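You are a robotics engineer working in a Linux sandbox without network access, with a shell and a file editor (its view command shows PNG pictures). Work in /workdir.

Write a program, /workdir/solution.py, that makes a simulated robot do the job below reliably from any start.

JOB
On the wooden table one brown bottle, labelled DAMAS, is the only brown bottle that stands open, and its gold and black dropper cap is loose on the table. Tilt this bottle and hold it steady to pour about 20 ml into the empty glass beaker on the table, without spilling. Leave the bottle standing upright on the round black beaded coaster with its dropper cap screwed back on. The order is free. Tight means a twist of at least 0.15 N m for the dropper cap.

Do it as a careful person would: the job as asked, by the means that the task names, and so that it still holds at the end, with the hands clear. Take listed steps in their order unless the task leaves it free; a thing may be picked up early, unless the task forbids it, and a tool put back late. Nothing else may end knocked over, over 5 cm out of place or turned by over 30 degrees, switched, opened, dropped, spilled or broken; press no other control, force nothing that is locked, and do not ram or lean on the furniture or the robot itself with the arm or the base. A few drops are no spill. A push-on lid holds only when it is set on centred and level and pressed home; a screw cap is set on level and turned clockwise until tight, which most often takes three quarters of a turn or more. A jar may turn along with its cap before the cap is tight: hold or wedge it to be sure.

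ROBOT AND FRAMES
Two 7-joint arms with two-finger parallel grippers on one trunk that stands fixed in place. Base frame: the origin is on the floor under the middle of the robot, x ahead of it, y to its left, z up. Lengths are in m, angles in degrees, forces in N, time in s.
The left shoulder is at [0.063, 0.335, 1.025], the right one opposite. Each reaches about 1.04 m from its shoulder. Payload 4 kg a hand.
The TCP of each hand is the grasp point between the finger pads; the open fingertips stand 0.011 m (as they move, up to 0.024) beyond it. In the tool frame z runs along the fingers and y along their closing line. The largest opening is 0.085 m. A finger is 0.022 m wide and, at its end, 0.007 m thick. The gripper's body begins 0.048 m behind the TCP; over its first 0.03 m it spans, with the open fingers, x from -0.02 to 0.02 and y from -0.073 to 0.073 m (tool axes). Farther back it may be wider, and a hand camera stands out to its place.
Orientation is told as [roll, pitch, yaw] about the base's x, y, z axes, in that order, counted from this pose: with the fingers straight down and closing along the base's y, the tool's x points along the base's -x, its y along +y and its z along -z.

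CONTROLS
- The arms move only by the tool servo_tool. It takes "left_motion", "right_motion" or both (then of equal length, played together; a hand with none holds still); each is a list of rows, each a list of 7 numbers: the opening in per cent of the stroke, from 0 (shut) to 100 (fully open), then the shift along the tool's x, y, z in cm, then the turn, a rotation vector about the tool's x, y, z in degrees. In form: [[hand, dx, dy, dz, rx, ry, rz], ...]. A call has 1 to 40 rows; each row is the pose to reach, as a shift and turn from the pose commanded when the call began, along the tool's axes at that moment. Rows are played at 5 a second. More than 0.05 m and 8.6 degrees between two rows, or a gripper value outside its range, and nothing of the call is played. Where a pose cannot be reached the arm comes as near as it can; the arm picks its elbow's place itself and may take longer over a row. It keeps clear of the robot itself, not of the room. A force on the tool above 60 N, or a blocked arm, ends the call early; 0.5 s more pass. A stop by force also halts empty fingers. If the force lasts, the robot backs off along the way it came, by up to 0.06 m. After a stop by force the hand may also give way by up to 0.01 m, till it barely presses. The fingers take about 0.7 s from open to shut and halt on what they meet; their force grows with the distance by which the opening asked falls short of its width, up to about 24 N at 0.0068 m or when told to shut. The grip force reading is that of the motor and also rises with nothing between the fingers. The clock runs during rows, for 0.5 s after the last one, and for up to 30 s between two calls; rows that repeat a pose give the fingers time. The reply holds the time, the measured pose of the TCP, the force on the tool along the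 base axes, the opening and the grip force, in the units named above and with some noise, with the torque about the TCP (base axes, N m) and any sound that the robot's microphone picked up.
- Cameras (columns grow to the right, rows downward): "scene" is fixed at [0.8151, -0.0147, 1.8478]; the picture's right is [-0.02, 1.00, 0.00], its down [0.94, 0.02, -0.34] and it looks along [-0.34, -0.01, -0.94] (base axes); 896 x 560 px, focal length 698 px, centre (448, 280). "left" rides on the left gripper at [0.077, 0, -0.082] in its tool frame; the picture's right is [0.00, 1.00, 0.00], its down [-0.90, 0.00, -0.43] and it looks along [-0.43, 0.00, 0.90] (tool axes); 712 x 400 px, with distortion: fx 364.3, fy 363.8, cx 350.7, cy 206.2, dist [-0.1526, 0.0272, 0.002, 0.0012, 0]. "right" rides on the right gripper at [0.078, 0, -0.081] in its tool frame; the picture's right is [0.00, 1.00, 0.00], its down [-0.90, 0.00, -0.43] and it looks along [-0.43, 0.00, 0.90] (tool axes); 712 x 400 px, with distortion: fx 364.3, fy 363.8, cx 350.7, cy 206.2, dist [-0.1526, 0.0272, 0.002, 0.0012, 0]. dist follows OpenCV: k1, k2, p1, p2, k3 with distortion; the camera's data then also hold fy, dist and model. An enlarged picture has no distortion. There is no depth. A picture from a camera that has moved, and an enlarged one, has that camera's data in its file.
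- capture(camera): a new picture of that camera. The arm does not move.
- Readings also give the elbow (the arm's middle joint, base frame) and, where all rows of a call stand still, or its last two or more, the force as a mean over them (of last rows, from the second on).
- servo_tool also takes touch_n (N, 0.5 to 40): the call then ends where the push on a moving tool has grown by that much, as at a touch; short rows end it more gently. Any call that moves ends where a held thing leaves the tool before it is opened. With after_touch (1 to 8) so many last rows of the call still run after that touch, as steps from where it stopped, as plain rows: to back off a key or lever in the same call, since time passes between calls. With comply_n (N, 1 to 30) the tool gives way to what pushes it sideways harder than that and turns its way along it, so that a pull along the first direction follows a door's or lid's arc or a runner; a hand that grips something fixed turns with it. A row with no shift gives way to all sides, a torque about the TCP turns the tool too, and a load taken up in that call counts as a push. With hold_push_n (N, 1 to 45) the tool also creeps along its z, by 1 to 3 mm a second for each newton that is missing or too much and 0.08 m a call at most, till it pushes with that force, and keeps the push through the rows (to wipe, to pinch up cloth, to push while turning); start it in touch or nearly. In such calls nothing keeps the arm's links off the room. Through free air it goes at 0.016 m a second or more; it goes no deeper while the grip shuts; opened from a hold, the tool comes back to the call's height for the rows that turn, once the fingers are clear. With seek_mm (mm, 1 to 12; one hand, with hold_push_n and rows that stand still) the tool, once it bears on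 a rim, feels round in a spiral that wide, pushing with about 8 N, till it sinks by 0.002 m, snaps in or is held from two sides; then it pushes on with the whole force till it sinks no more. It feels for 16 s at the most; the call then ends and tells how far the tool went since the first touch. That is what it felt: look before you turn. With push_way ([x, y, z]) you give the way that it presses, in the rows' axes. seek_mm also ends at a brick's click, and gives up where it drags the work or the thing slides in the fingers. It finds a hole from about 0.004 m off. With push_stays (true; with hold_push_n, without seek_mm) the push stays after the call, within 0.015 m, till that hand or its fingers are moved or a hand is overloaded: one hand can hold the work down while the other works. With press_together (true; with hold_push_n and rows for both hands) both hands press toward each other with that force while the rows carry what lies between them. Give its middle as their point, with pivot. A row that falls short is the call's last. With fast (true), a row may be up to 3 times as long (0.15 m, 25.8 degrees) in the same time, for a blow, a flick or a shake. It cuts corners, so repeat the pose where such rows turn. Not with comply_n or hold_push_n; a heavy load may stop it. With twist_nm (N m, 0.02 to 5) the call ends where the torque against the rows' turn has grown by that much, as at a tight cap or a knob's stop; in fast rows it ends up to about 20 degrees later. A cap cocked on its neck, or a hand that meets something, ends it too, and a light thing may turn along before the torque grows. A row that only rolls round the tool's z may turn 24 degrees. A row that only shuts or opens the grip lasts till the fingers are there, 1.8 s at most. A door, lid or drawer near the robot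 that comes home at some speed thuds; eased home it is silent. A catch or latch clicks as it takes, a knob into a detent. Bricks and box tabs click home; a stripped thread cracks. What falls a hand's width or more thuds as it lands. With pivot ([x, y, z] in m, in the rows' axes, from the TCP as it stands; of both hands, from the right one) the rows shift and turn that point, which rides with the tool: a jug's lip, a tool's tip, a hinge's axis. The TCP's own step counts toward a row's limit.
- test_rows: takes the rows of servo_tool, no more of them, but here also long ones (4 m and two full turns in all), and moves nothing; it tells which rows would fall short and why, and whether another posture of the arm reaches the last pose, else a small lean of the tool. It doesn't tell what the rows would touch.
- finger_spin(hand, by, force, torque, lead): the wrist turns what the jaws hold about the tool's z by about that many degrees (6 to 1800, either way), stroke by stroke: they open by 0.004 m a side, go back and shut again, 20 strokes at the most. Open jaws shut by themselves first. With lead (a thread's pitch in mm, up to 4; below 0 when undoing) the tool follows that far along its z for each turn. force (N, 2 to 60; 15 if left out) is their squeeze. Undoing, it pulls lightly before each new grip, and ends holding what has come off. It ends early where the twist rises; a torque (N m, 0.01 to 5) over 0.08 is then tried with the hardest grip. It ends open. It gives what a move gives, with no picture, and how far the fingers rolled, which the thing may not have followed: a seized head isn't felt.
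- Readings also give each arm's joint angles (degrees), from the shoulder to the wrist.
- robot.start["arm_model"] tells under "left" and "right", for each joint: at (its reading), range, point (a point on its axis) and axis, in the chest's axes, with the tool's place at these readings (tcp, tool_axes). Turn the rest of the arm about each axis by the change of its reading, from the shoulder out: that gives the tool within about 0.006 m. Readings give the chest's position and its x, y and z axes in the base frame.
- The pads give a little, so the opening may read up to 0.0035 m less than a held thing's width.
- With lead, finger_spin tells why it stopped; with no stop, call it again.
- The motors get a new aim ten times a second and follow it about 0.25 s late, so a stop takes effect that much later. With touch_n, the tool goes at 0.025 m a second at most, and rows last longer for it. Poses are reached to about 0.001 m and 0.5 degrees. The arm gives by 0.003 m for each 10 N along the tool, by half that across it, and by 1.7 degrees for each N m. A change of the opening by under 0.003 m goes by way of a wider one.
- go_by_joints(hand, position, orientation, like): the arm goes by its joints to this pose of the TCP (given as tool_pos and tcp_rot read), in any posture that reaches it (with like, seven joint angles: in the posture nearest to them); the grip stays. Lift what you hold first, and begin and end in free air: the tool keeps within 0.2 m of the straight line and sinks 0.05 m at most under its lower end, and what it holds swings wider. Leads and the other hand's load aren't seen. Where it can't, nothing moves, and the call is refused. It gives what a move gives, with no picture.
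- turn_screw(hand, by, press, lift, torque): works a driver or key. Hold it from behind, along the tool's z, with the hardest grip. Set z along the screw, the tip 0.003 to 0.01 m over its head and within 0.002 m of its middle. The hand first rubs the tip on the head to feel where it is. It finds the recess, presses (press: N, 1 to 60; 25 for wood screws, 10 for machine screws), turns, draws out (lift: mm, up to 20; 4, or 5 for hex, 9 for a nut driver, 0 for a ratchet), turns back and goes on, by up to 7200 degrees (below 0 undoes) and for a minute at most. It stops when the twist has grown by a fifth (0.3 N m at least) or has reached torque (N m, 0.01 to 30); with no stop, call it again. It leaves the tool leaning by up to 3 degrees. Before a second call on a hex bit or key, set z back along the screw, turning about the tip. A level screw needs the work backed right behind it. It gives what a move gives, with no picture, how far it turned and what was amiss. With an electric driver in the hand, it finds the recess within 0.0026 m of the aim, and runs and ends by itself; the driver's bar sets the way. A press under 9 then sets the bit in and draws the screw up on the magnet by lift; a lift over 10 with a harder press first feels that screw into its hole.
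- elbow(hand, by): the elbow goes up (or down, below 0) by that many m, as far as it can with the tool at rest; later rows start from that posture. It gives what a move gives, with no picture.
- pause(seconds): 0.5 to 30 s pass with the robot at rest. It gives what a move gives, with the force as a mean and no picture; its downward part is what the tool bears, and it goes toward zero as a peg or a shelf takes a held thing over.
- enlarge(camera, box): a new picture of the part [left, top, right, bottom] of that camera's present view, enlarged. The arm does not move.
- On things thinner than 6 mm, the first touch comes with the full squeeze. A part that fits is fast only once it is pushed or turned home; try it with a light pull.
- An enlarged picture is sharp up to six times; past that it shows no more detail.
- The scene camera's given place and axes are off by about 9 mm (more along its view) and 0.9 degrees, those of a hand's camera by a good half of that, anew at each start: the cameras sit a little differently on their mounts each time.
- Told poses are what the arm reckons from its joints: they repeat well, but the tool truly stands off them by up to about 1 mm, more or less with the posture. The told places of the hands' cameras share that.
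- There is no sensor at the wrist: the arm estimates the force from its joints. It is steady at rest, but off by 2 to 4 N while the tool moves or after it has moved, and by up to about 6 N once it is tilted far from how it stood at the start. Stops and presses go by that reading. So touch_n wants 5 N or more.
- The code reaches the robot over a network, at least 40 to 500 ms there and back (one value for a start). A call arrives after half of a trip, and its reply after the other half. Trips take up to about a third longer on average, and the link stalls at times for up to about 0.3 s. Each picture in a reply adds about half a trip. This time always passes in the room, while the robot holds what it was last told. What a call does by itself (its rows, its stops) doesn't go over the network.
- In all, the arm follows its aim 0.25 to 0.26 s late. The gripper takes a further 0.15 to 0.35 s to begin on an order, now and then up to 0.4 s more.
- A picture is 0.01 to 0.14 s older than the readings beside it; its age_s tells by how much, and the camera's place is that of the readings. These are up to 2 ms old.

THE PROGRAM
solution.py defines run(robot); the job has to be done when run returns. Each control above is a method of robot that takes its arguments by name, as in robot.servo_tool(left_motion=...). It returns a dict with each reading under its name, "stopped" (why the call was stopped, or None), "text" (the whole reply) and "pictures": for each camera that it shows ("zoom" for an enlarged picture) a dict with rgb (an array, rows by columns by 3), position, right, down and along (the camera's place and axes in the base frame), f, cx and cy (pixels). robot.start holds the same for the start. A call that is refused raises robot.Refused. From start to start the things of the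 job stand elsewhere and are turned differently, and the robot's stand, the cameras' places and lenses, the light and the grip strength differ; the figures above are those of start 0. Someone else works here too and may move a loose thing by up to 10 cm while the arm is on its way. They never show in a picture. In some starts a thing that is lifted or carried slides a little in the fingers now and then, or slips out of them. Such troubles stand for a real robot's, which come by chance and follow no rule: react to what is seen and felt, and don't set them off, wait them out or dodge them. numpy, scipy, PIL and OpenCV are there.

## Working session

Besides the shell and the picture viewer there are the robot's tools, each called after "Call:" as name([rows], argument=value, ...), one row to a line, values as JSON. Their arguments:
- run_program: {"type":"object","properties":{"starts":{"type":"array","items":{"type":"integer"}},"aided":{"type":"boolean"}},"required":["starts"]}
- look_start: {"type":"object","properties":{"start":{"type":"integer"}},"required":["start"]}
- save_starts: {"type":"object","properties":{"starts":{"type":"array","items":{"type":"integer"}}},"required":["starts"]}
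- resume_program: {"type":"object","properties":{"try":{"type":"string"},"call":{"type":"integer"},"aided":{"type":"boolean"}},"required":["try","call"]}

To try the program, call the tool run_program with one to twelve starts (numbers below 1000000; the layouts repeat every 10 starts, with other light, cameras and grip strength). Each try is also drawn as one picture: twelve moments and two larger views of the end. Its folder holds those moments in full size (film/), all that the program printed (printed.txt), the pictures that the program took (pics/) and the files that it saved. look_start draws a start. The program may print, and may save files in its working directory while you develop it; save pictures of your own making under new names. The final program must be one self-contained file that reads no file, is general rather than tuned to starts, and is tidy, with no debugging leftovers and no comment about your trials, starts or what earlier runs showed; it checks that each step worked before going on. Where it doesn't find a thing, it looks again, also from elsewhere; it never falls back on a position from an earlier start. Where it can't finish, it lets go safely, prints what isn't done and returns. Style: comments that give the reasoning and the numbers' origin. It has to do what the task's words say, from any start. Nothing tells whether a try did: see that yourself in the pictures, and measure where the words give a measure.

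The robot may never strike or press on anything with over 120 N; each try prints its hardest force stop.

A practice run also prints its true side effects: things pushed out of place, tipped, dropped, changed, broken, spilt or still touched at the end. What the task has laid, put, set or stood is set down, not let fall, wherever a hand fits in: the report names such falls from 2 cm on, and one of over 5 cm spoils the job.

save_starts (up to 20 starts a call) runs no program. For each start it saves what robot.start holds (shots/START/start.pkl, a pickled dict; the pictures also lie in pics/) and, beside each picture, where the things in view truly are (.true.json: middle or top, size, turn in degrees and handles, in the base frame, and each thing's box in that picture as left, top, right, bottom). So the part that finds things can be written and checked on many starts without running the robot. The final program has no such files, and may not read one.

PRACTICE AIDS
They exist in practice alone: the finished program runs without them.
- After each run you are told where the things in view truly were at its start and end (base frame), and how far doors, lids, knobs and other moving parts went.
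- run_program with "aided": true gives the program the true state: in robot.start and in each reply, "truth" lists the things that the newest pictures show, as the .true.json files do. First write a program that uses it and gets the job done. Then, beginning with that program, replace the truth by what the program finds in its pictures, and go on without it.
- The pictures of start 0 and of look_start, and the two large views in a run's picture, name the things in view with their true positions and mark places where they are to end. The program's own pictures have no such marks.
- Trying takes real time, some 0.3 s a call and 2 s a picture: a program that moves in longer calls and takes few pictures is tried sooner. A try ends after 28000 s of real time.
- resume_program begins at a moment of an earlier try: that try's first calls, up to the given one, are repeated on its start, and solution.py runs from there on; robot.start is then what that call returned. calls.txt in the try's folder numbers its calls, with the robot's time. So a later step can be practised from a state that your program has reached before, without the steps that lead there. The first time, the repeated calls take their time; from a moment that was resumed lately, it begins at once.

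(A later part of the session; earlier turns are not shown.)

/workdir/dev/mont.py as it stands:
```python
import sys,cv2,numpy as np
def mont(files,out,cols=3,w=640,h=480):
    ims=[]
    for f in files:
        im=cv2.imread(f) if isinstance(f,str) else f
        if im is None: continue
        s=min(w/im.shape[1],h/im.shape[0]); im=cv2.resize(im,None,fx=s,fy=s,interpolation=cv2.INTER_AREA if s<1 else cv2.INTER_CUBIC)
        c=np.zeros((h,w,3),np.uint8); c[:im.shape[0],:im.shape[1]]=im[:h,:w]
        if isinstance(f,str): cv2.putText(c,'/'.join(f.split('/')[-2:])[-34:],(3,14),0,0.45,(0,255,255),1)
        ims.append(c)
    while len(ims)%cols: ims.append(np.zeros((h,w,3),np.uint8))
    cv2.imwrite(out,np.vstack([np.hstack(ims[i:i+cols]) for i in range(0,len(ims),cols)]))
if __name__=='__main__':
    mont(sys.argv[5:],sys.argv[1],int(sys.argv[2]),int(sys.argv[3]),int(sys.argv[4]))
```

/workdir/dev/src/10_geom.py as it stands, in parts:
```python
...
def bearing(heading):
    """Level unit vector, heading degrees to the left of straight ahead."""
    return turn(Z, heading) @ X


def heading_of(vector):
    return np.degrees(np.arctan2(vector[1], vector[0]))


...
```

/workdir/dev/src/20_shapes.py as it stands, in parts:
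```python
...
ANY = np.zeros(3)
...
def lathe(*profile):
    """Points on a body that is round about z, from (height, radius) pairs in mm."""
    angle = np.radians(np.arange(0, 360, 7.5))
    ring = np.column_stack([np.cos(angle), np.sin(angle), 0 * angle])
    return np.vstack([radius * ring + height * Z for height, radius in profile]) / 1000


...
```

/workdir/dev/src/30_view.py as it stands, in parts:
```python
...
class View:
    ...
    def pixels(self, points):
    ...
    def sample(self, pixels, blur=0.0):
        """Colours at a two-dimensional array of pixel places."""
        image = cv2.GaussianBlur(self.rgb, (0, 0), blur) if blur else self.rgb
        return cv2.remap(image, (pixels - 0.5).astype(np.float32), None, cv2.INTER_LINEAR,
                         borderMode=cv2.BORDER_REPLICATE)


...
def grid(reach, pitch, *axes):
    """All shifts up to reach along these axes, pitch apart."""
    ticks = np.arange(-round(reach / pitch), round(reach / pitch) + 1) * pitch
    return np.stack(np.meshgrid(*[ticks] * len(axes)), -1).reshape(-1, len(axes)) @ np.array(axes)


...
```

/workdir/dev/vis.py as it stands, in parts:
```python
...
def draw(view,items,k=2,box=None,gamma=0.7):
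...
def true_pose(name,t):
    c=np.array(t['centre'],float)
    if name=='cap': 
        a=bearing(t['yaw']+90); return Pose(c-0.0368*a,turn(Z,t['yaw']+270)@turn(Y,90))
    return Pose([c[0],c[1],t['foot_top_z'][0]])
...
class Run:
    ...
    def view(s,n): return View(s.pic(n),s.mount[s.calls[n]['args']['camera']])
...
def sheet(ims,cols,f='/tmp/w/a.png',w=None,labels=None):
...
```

View /tmp/w/a.png

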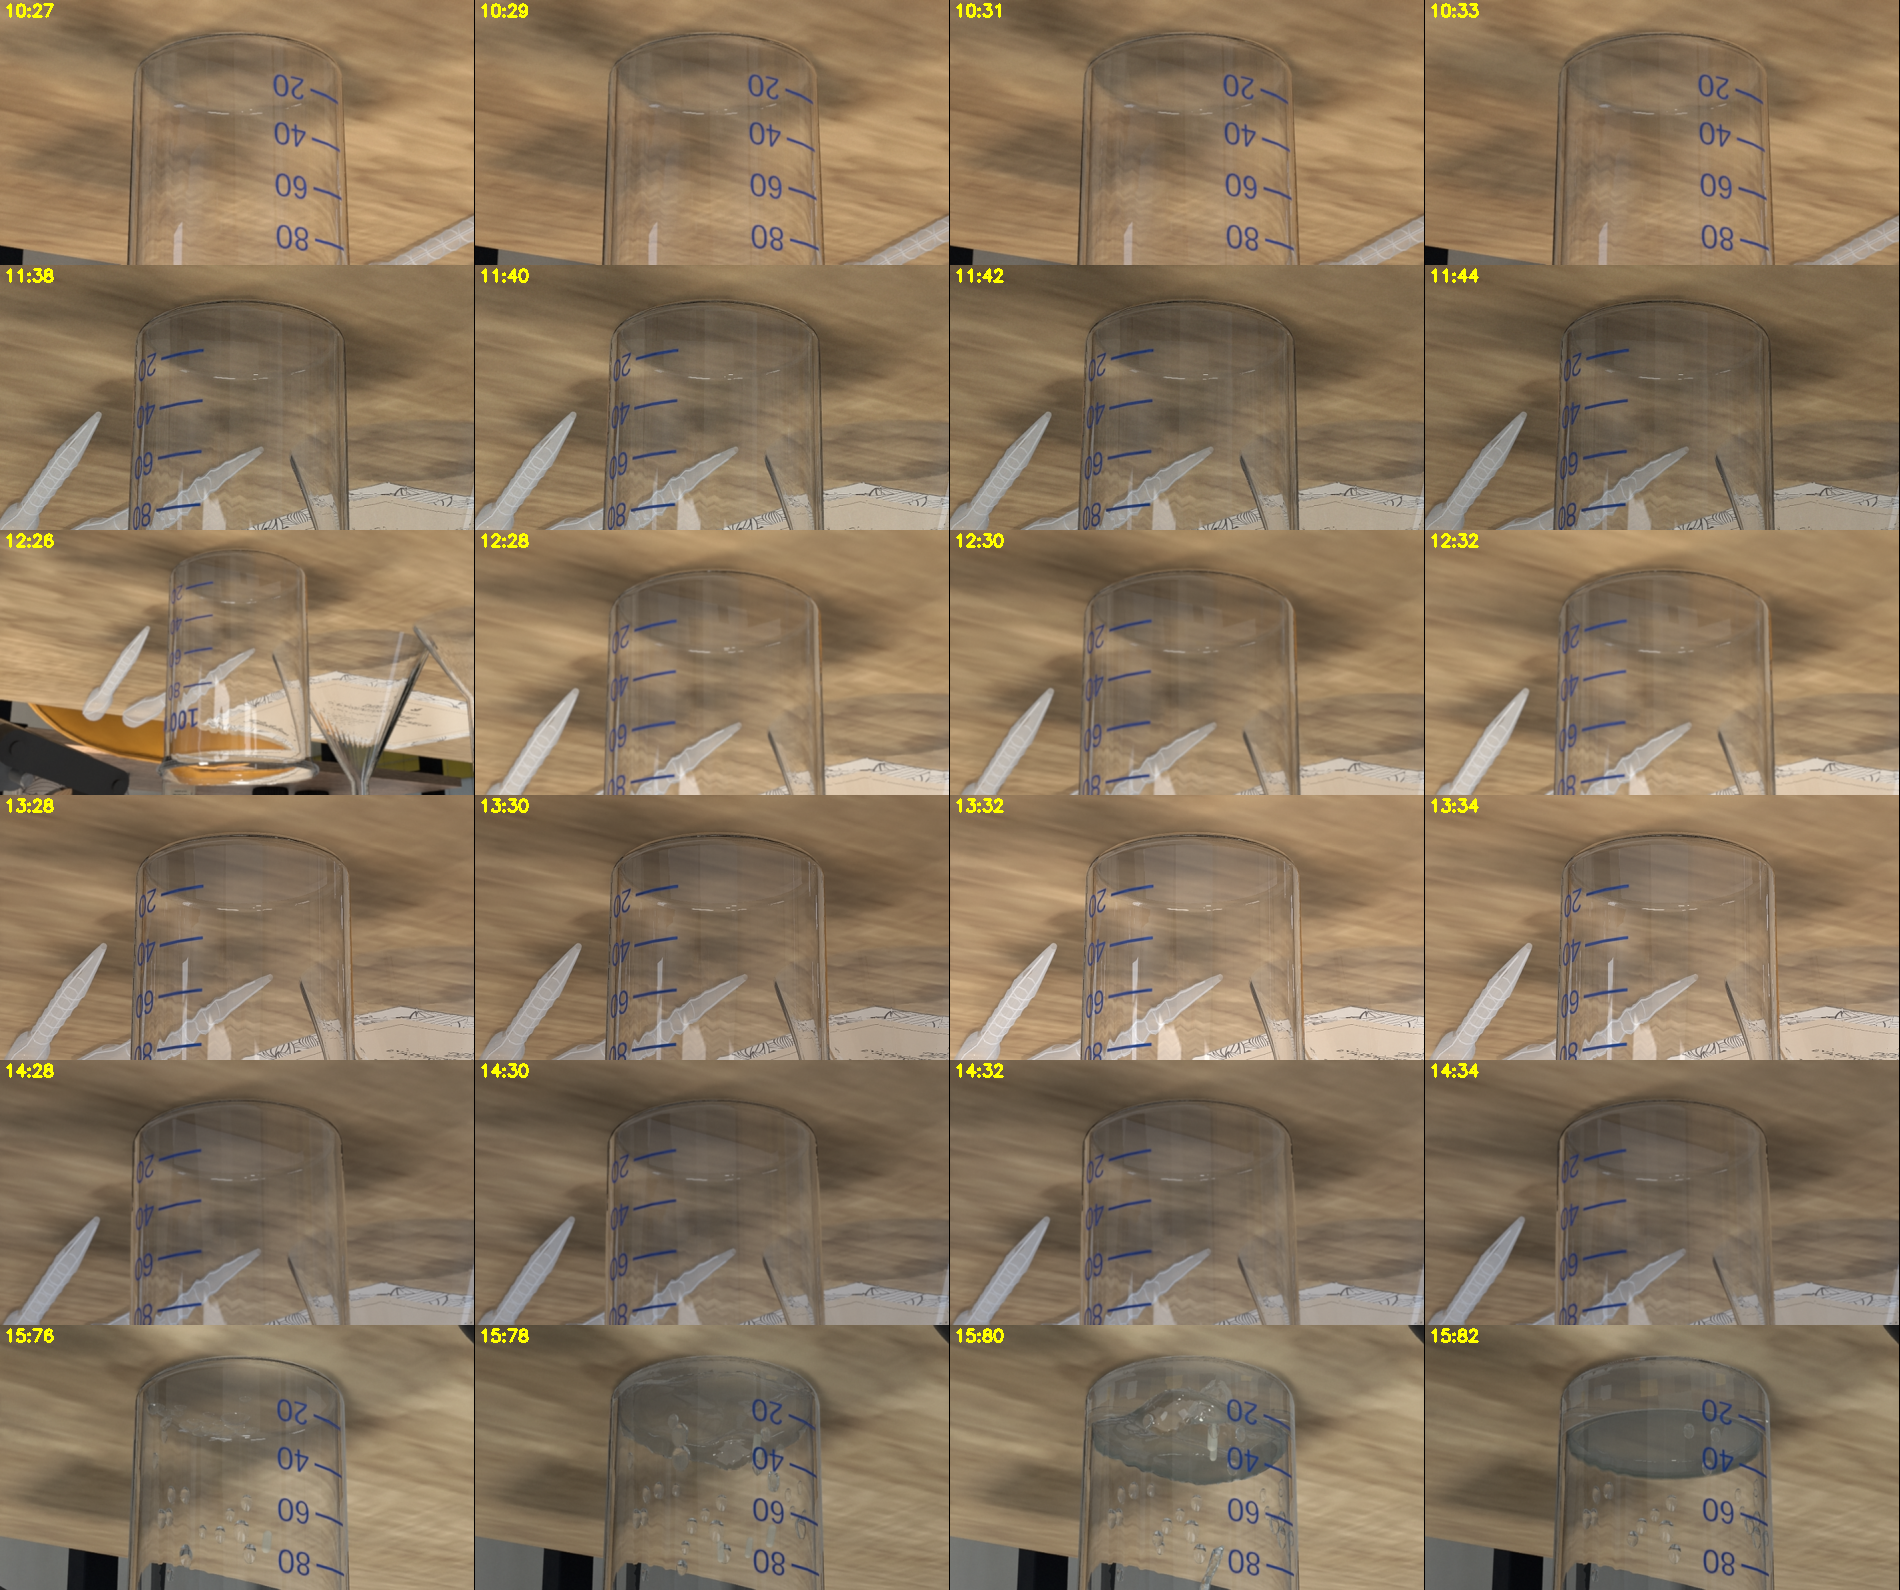

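```bash
cd /workdir; cat > /tmp/w/g.py <<'E'
exec(open('/workdir/dev/vis.py').read())
ims=[];lab=[]
r=Run('012_start15')
ns=[n for n,c in r.calls.items() if c['name']=='enlarge' and n<84]
print(ns, r.view(ns[-1]).rgb.shape)
e=r.view(62).rgb
for n in ns[-5:]:
    v=r.view(n); ims.append(v.rgb.astype(np.uint8)[::-1,::-1,::-1]); lab.append(f'{n}')
    a=np.log(cv2.GaussianBlur(v.rgb,(0,0),1.5)+5)-np.log(cv2.GaussianBlur(e,(0,0),1.5)+5)
    ch=a[...,2]-a[...,0]
    ims.append(cv2.applyColorMap(np.clip(128+ch*500,0,255).astype(np.uint8),cv2.COLORMAP_JET)[::-1,::-1]); lab.append('b-r')
    ims.append(cv2.applyColorMap(np.clip(128+a.mean(-1)*400,0,255).astype(np.uint8),cv2.COLORMAP_JET)[::-1,::-1]); lab.append('lum')
sheet(ims,3,labels=lab)
E
python3 /tmp/w/g.py
```

```text
[52, 55, 60, 62, 64, 66, 68, 70, 72, 74, 76, 78, 80, 82] (398, 712, 3)
```

View /tmp/w/a.png

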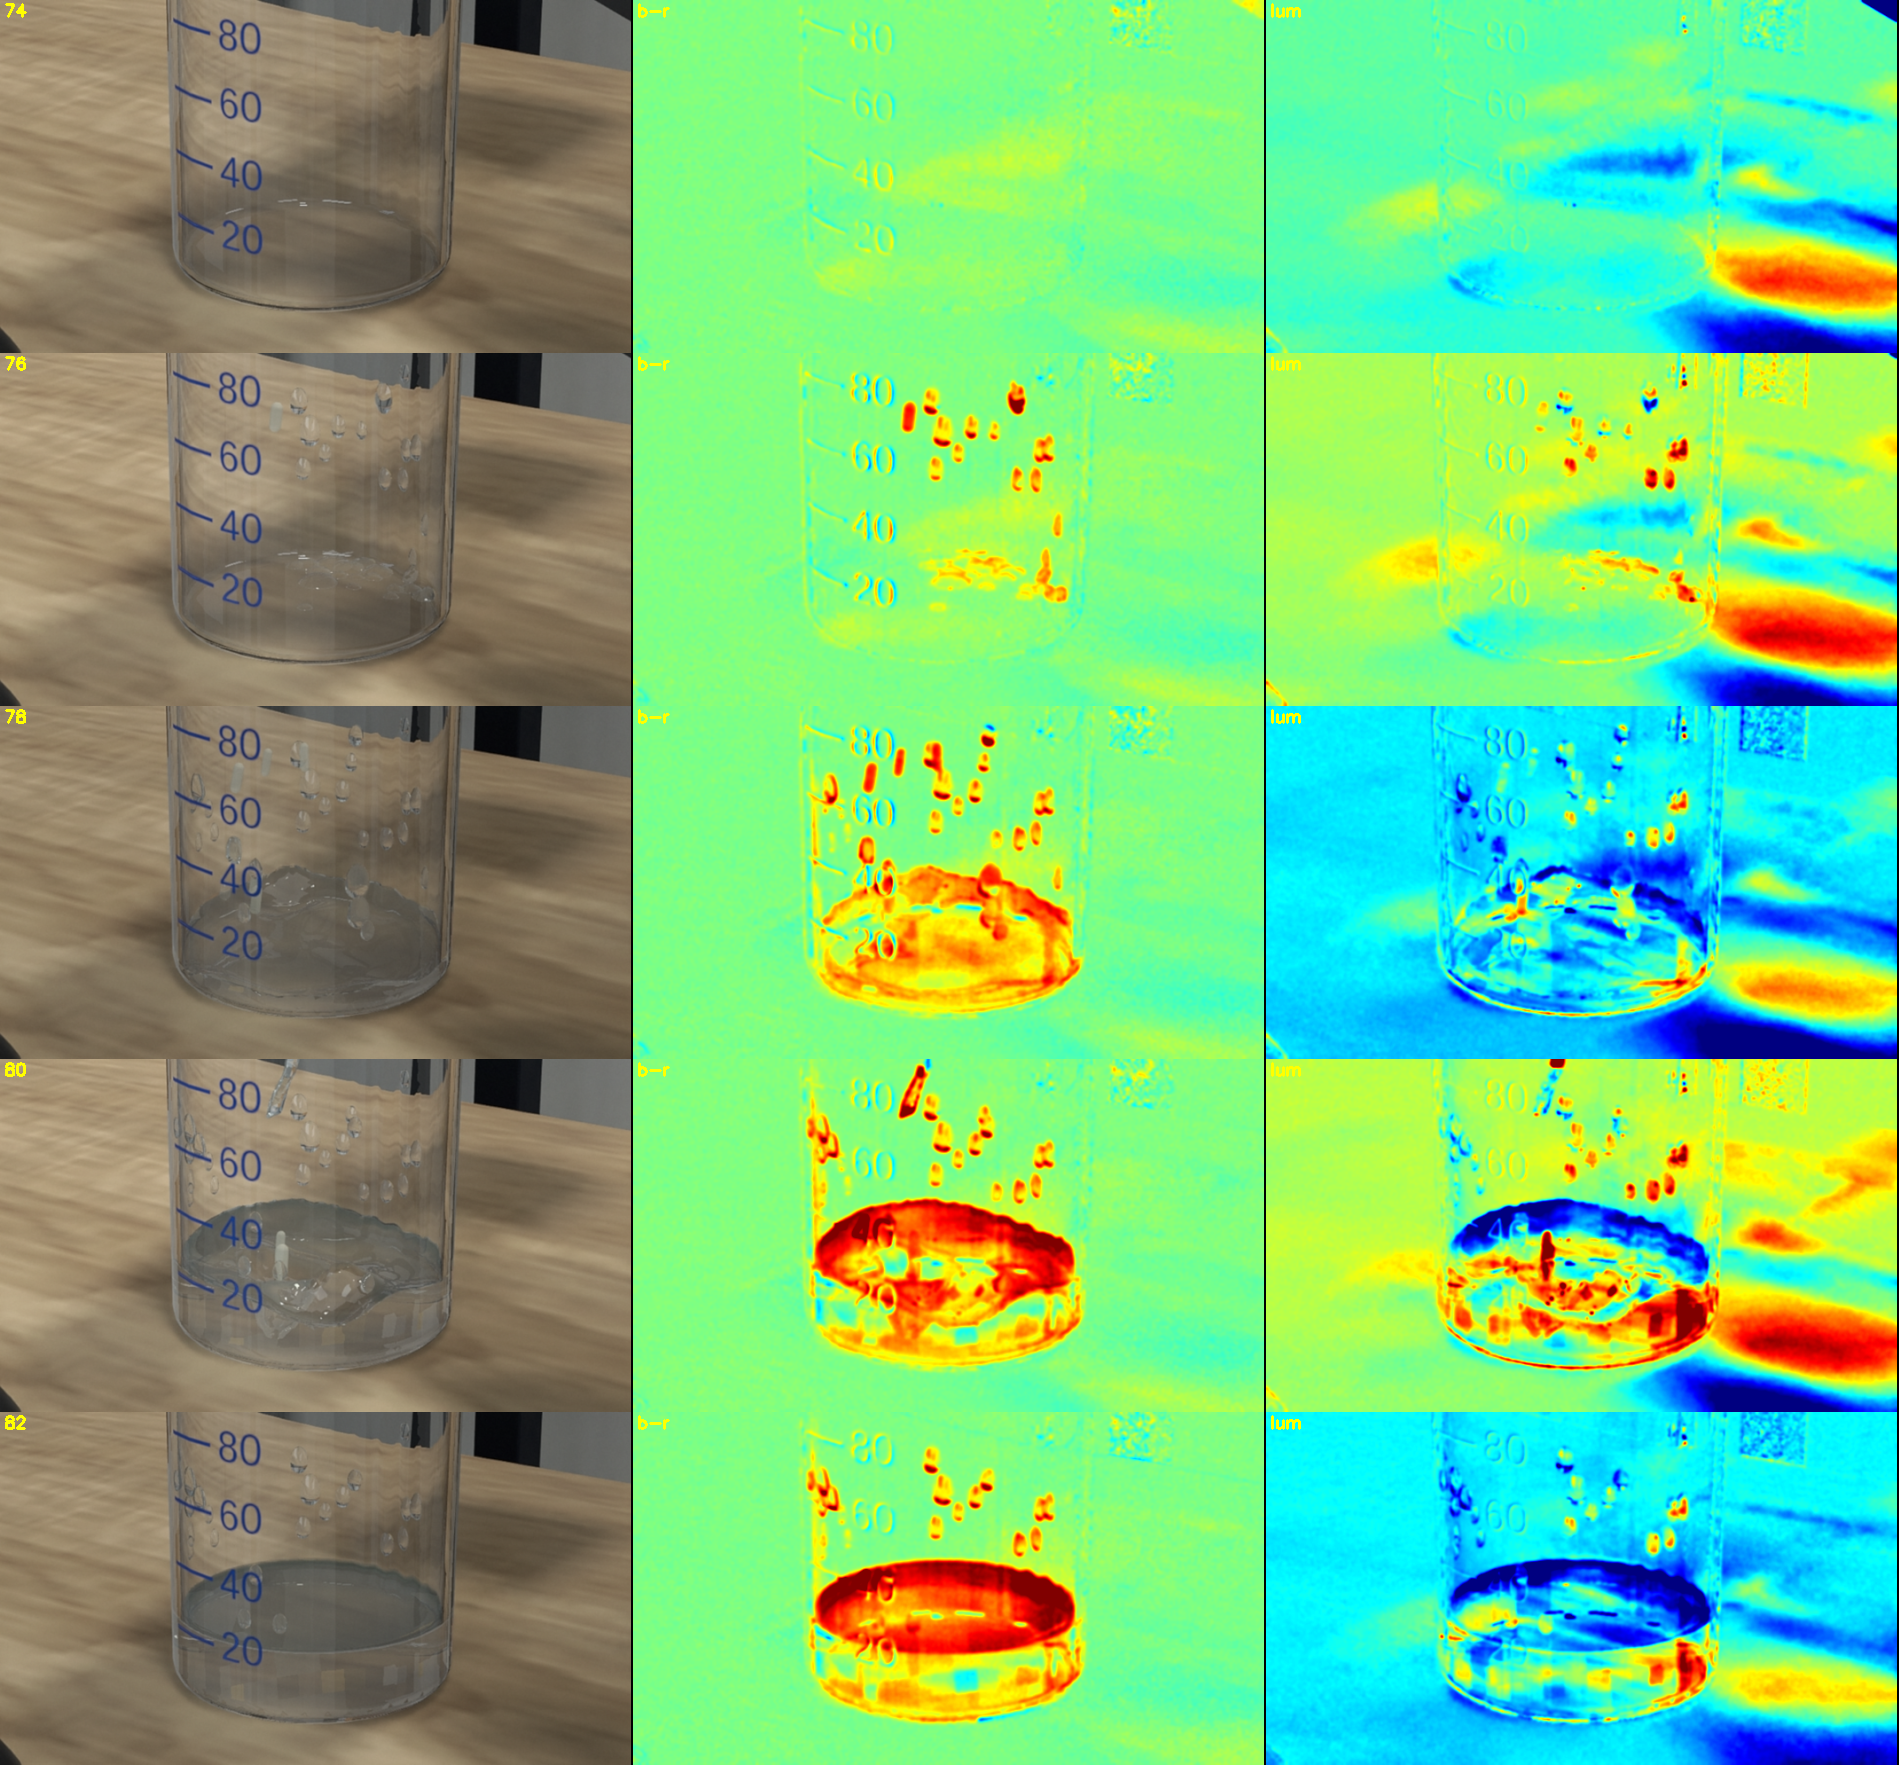

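```bash
cd /workdir; cat > /tmp/w/g.py <<'E'
exec(open('/workdir/dev/vis.py').read())
ims=[];lab=[]
for s in (10,11,12,13,14,15):
    r=Run(f'012_start{s}')
    ev=[e for e in r.events if e['name']=='@sight' and e['thing']=='beaker']
    e=ev[0]
    t=true_pose('beaker',e['truth']); print(s,e['truth'])
    v=r.view(e['n'])
    ims.append(draw(v,[],k=2)[::-1,::-1]); lab.append(f"{s}:{e['n']}")
sheet(ims,2,labels=lab)
E
python3 /tmp/w/g.py
```

```text
10 {'name': 'glass beaker', 'centre': [0.679, -0.158, 0.977], 'size': [0.054, 0.054, 0.073], 'yaw': -172.0, 'tilt': 0, 'foot_top_z': [0.94, 1.013]}
11 {'name': 'glass beaker', 'centre': [0.81, -0.1, 0.977], 'size': [0.054, 0.054, 0.073], 'yaw': -90.0, 'tilt': 0, 'foot_top_z': [0.94, 1.013]}
12 {'name': 'glass beaker', 'centre': [0.81, -0.05, 0.977], 'size': [0.054, 0.054, 0.073], 'yaw': -90.0, 'tilt': 0, 'foot_top_z': [0.94, 1.013]}
13 {'name': 'glass beaker', 'centre': [0.81, -0.1, 0.977], 'size': [0.054, 0.054, 0.073], 'yaw': -90.0, 'tilt': 0, 'foot_top_z': [0.94, 1.013]}
14 {'name': 'glass beaker', 'centre': [0.86, -0.05, 0.977], 'size': [0.054, 0.054, 0.073], 'yaw': -90.0, 'tilt': 0, 'foot_top_z': [0.94, 1.013]}
15 {'name': 'glass beaker', 'centre': [0.647, -0.253, 0.977], 'size': [0.054, 0.054, 0.073], 'yaw': -175.0, 'tilt': 0, 'foot_top_z': [0.94, 1.013]}
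```

View /tmp/w/a.png

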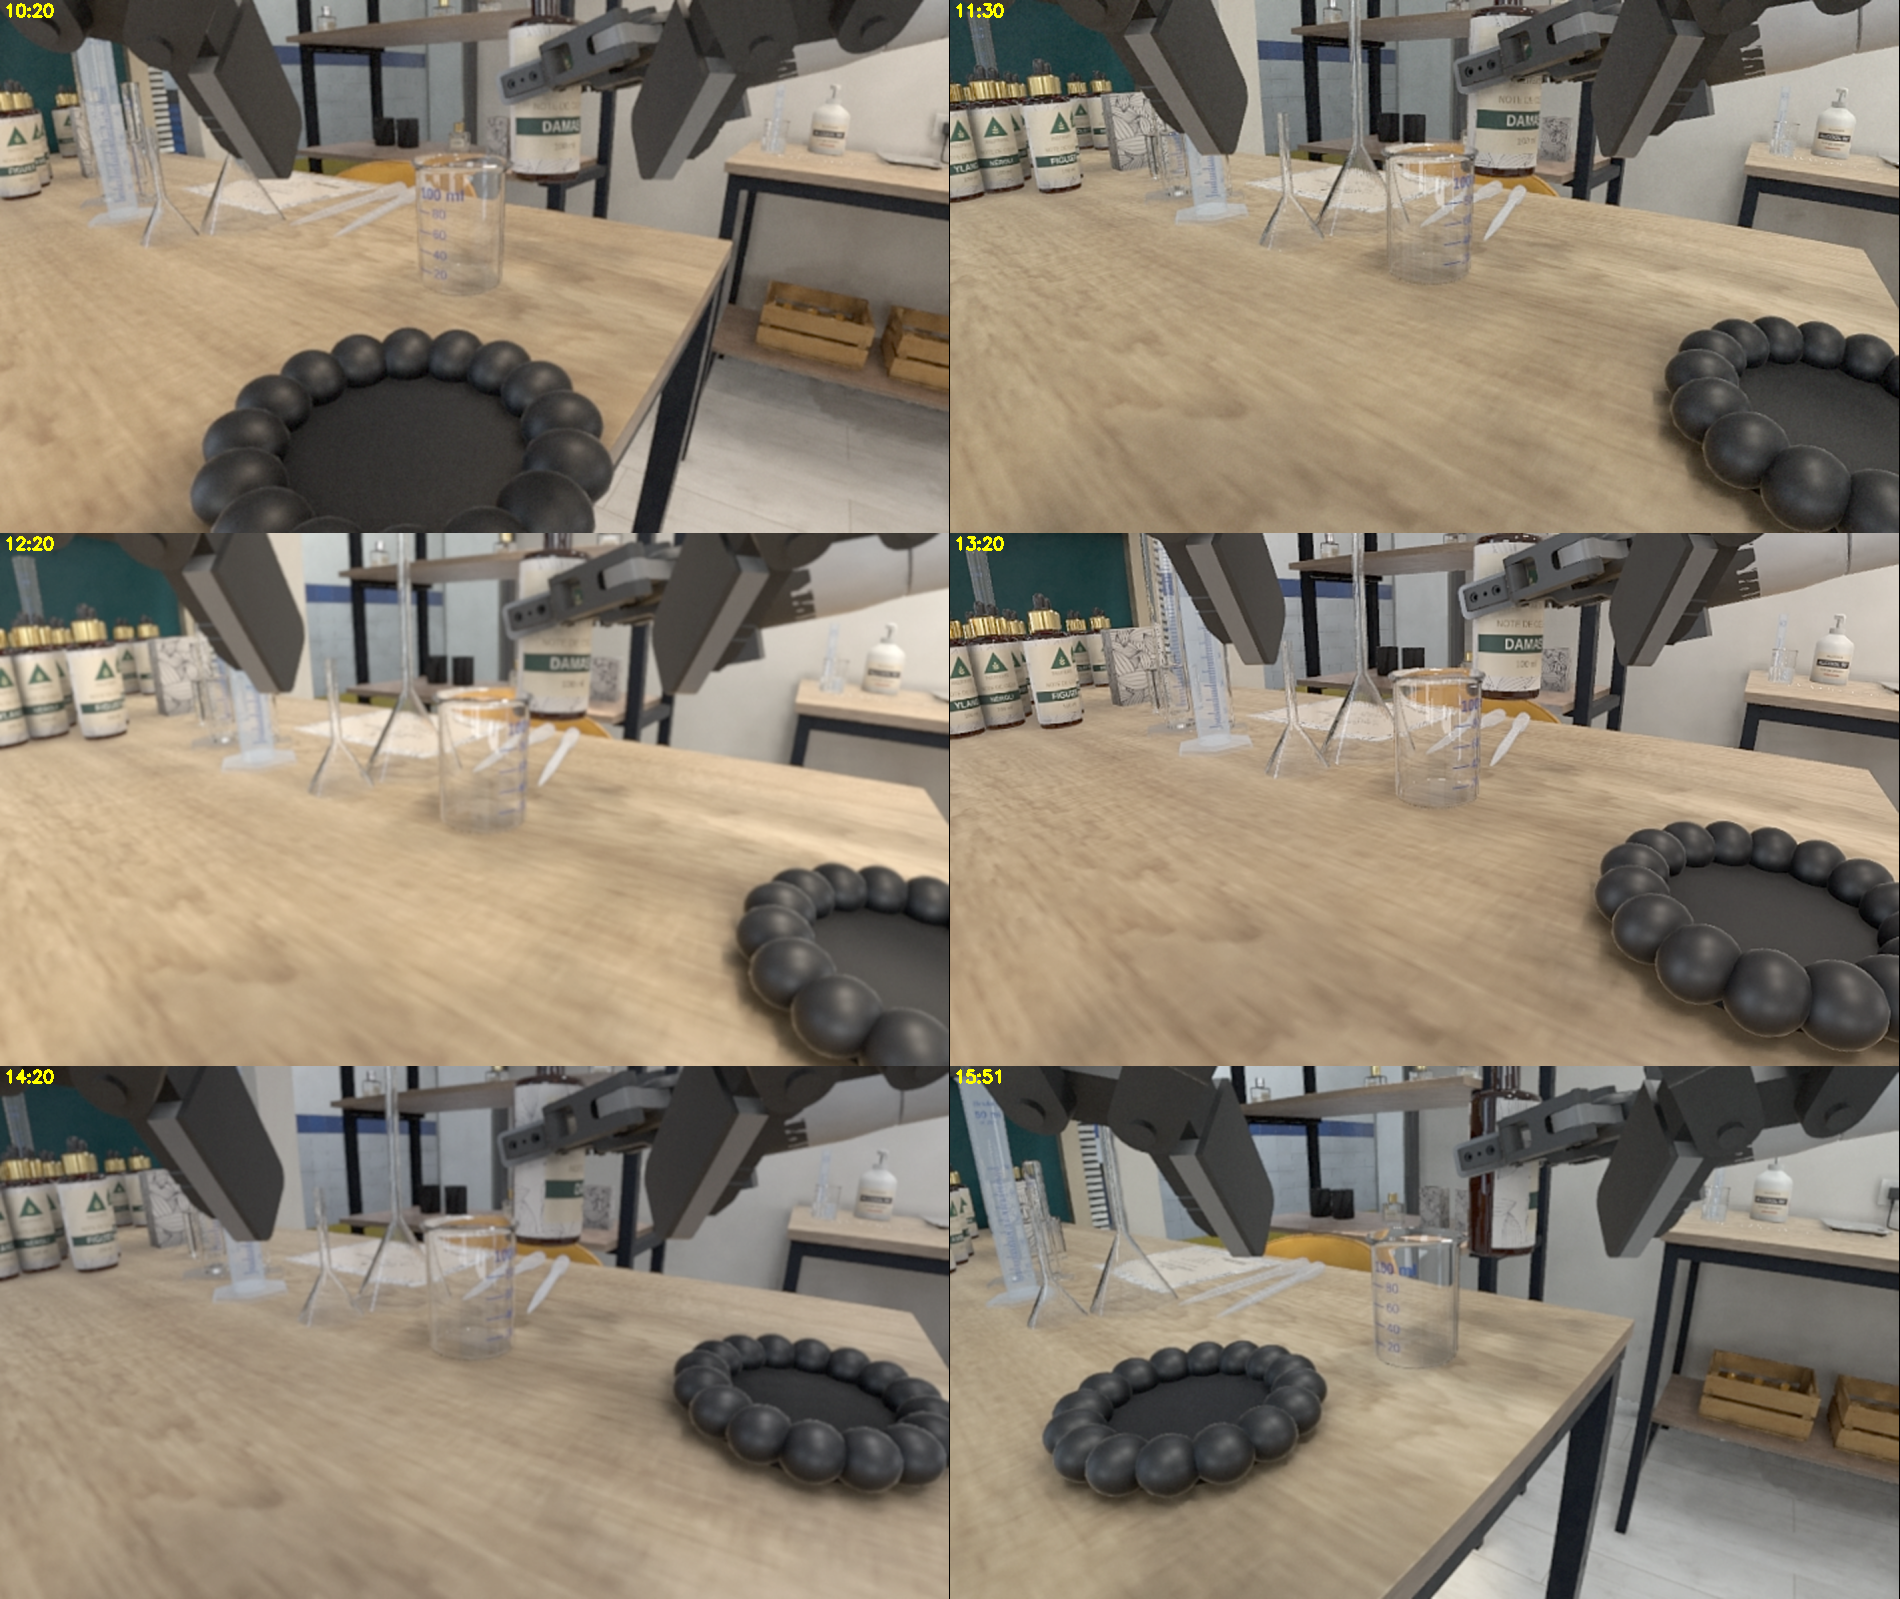

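```bash
cd /workdir; cat > /tmp/w/g.py <<'E'
exec(open('/workdir/dev/vis.py').read())
ims=[];lab=[]
for s in (10,11,12,13,14,15):
    r=Run(f'012_start{s}')
    ev=[e for e in r.events if e['name']=='@sight' and e['thing']=='beaker']
    e=ev[-1]
    t=true_pose('beaker',e['truth'])
    n=[n for n,c in r.calls.items() if c['name']=='enlarge' and n>e['n']+1][0]
    v=r.view(n)
    g=cv2.GaussianBlur(v.rgb,(0,0),0.8).mean(-1); 
    im=draw(v,[([(lathe((0,22),(1,24),(3,25.2),(70,25.2)),ANY)],t,(0,255,0))],k=2,gamma=0.8)[::-1,::-1]
    ims.append(im[100:,300:1150]); lab.append(f"{s}:{n}")
sheet(ims,3,labels=lab)
E
python3 /tmp/w/g.py
```

```text
(no output)
```

View /tmp/w/a.png

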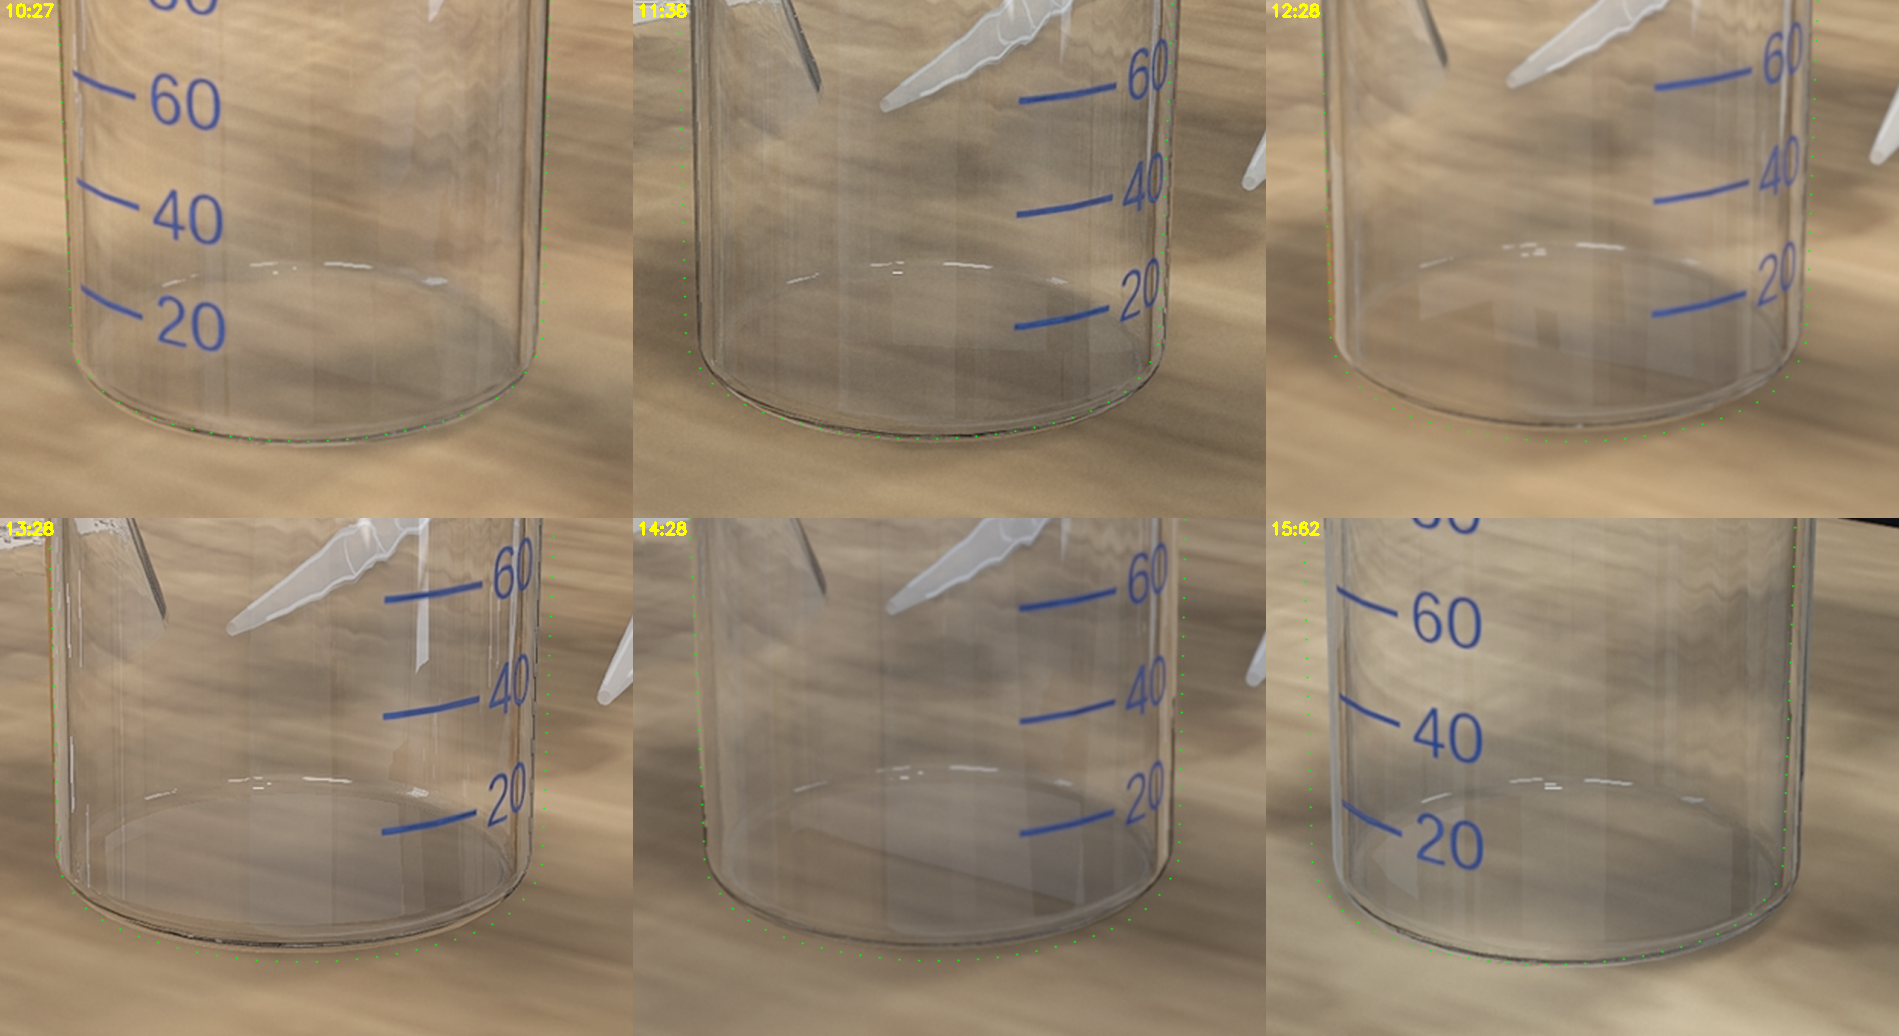

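```bash
cd /workdir; cat > /tmp/w/g.py <<'E'
exec(open('/workdir/dev/vis.py').read())
import matplotlib; matplotlib.use('Agg'); import matplotlib.pyplot as plt
fig,ax=plt.subplots(6,3,figsize=(19,14))
for k,s in enumerate((10,11,12,13,14,15)):
    r=Run(f'012_start{s}')
    ev=[e for e in r.events if e['name']=='@sight' and e['thing']=='beaker']
    e=ev[-1]
    t=true_pose('beaker',e['truth'])
    n=[n for n,c in r.calls.items() if c['name']=='enlarge' and n>e['n']+1][0]
    v=r.view(n); away=heading_of(t.at-v.camera.at); side=bearing(away+90)
    u=np.arange(-0.032,0.032,0.00005); h=np.arange(0.004,0.04,0.0003)
    P=t.at+u[None,:,None]*side+h[:,None,None]*Z
    I=np.log(v.sample(v.pixels(P),0.7).mean(-1)+5); g=np.median(np.gradient(I,axis=1),axis=0); prof=np.cumsum(g)
    ax[k,0].plot(u[u<-0.018]*1000,prof[u<-0.018]);ax[k,1].plot(u[u>0.018]*1000,prof[u>0.018]); ax[k,0].grid(); ax[k,1].grid()
    # foot
    best=None
    for du in np.arange(-0.004,0.004,0.0002):
        z=np.arange(-0.005,0.006,0.00005); arc=np.array([0.0235*bearing(away+180+a) for a in range(-60,61,2)])
        P=t.at+du*side+arc[None]+z[:,None,None]*Z
        I=np.log(v.sample(v.pixels(P),0.7).mean(-1)+5).mean(1)
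        q=((I[:-20]+I[20:])/2-I[10:-10]).max()
        if best is None or q>best[0]: best=(q,du,I)
    ax[k,2].plot(z*1000,best[2]); ax[k,2].set_title(f'{s} du {best[1]*1000:.1f} q {best[0]:.2f}'); ax[k,2].grid()
plt.tight_layout(); plt.savefig('/tmp/w/a.png')
E
python3 /tmp/w/g.py
```

```text
Traceback (most recent call last):
  File "/tmp/w/g.py", line 2, in <module>
    import matplotlib; matplotlib.use('Agg'); import matplotlib.pyplot as plt
    ^^^^^^^^^^^^^^^^^
ModuleNotFoundError: No module named 'matplotlib'
```

View /tmp/w/a.png

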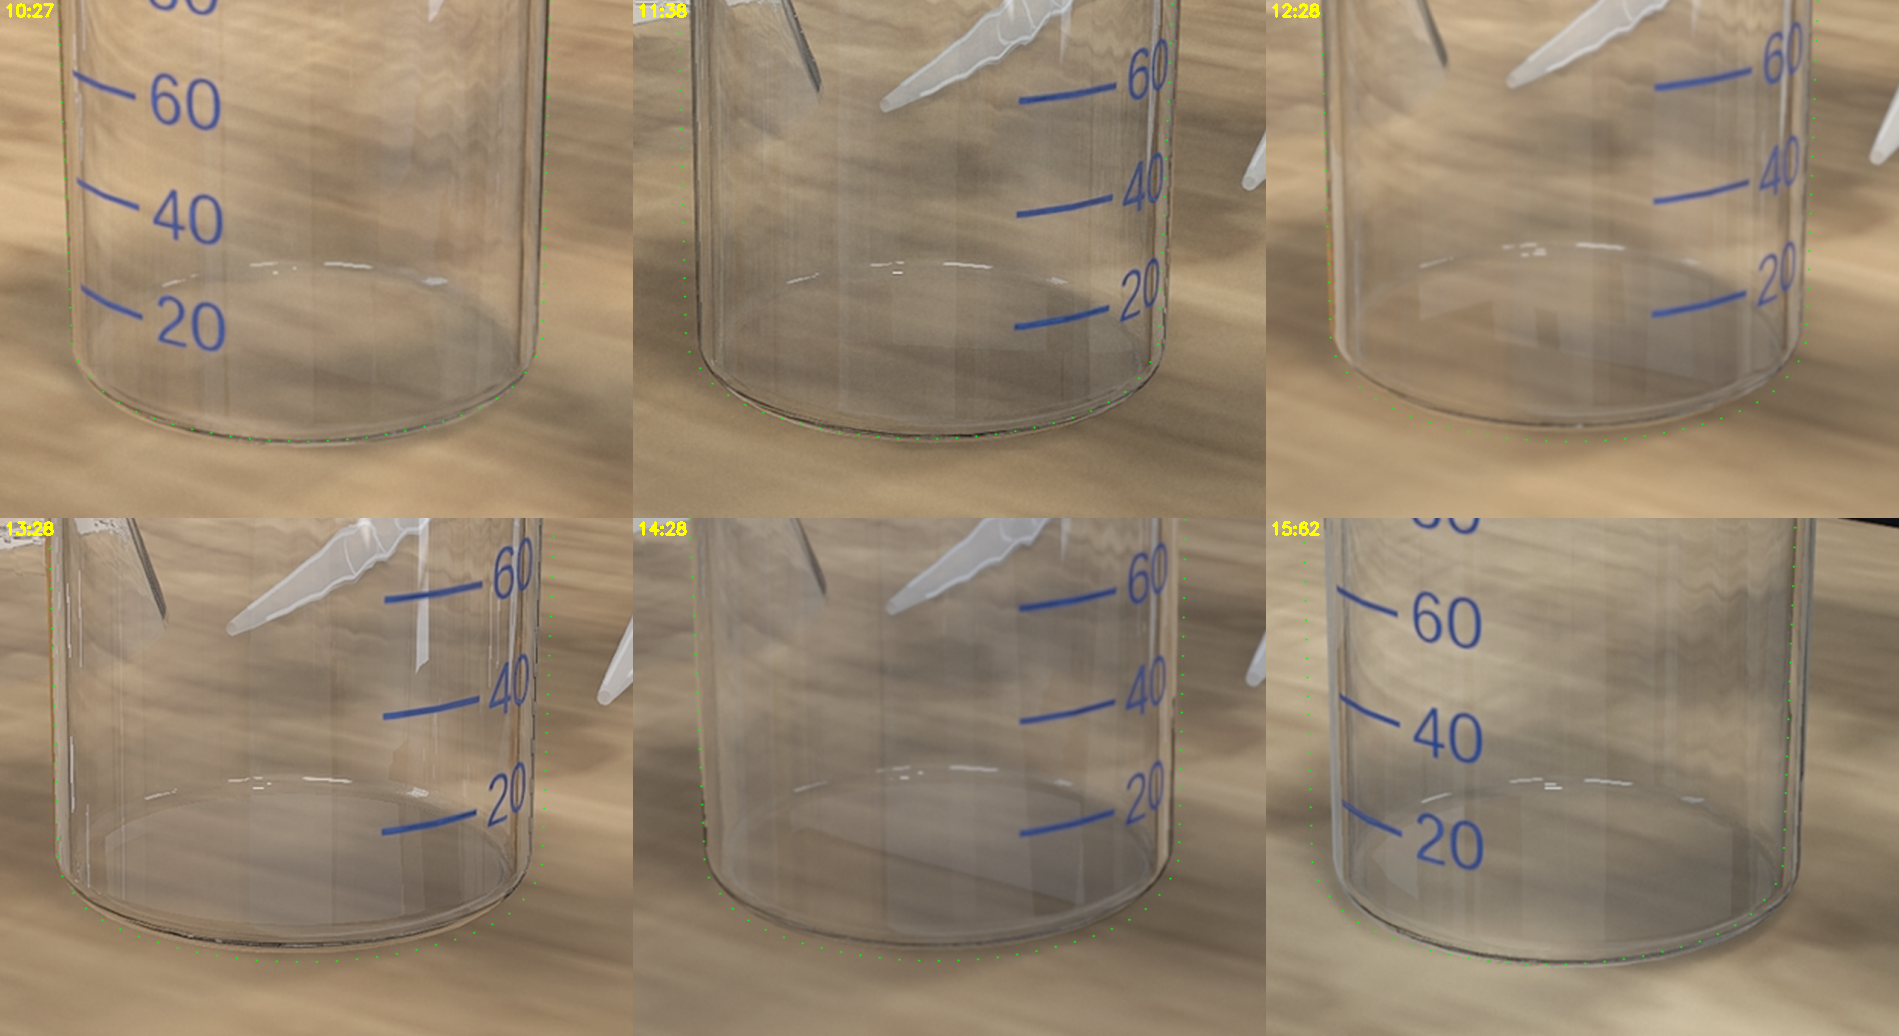

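```bash
cd /workdir; cat >> dev/vis.py <<'E'

def plot(x,*ys,w=620,h=230,title='',xt=1.0):
    im=np.full((h,w,3),255,np.uint8); x=np.asarray(x); lo=min(np.min(y) for y in ys); hi=max(np.max(y) for y in ys)+1e-9
    fx=lambda a:(a-x.min())/(x.max()-x.min())*(w-1)
    for t in np.arange(np.ceil(x.min()/xt)*xt,x.max(),xt):
        cv2.line(im,(int(fx(t)),0),(int(fx(t)),h),(220,220,220)); cv2.putText(im,f'{t:g}',(int(fx(t)),h-3),0,0.35,(0,0,0))
    for y,c in zip(ys,[(200,0,0),(0,0,200),(0,150,0),(0,150,200),(150,0,150),(0,0,0)]*3):
        cv2.polylines(im,[np.int32(np.c_[fx(x),(h-15)-(np.asarray(y)-lo)/(hi-lo)*(h-30)]*8)],False,c,1,cv2.LINE_AA,3)
    cv2.putText(im,f'{title} [{lo:.3g},{hi:.3g}]',(4,12),0,0.45,(0,0,0)); return im
E
cat > /tmp/w/g.py <<'E'
exec(open('/workdir/dev/vis.py').read())
ims=[]
for k,s in enumerate((10,11,12,13,14,15)):
    r=Run(f'012_start{s}')
    ev=[e for e in r.events if e['name']=='@sight' and e['thing']=='beaker']
    e=ev[-1]
    t=true_pose('beaker',e['truth'])
    n=[n for n,c in r.calls.items() if c['name']=='enlarge' and n>e['n']+1][0]
    v=r.view(n); away=heading_of(t.at-v.camera.at); side=bearing(away+90)
    u=np.arange(-0.030,0.030,0.00005); h=np.arange(0.004,0.04,0.0003)
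    P=t.at+u[None,:,None]*side+h[:,None,None]*Z
    I=np.log(v.sample(v.pixels(P),0.7).mean(-1)+5); g=np.median(np.gradient(I,axis=1),axis=0); prof=np.cumsum(g)
    ims+=[plot(u[u<-0.018]*1000,prof[u<-0.018]),plot(u[u>0.018]*1000,prof[u>0.018])]
    best=None
    for du in np.arange(-0.004,0.004,0.0002):
        z=np.arange(-0.005,0.006,0.00005); arc=np.array([0.0235*bearing(away+180+a) for a in range(-60,61,2)])
        P=t.at+du*side+arc[None]+z[:,None,None]*Z
        I=np.log(v.sample(v.pixels(P),0.7).mean(-1)+5).mean(1)
        q=((I[:-20]+I[20:])/2-I[10:-10]).max()
        if best is None or q>best[0]: best=(q,du,I)
    ims.append(plot(z*1000,best[2],title=f'{s} du {best[1]*1000:.1f} q {best[0]:.2f}'))
sheet(ims,3)
E
python3 /tmp/w/g.py
```

```text
(no output)
```

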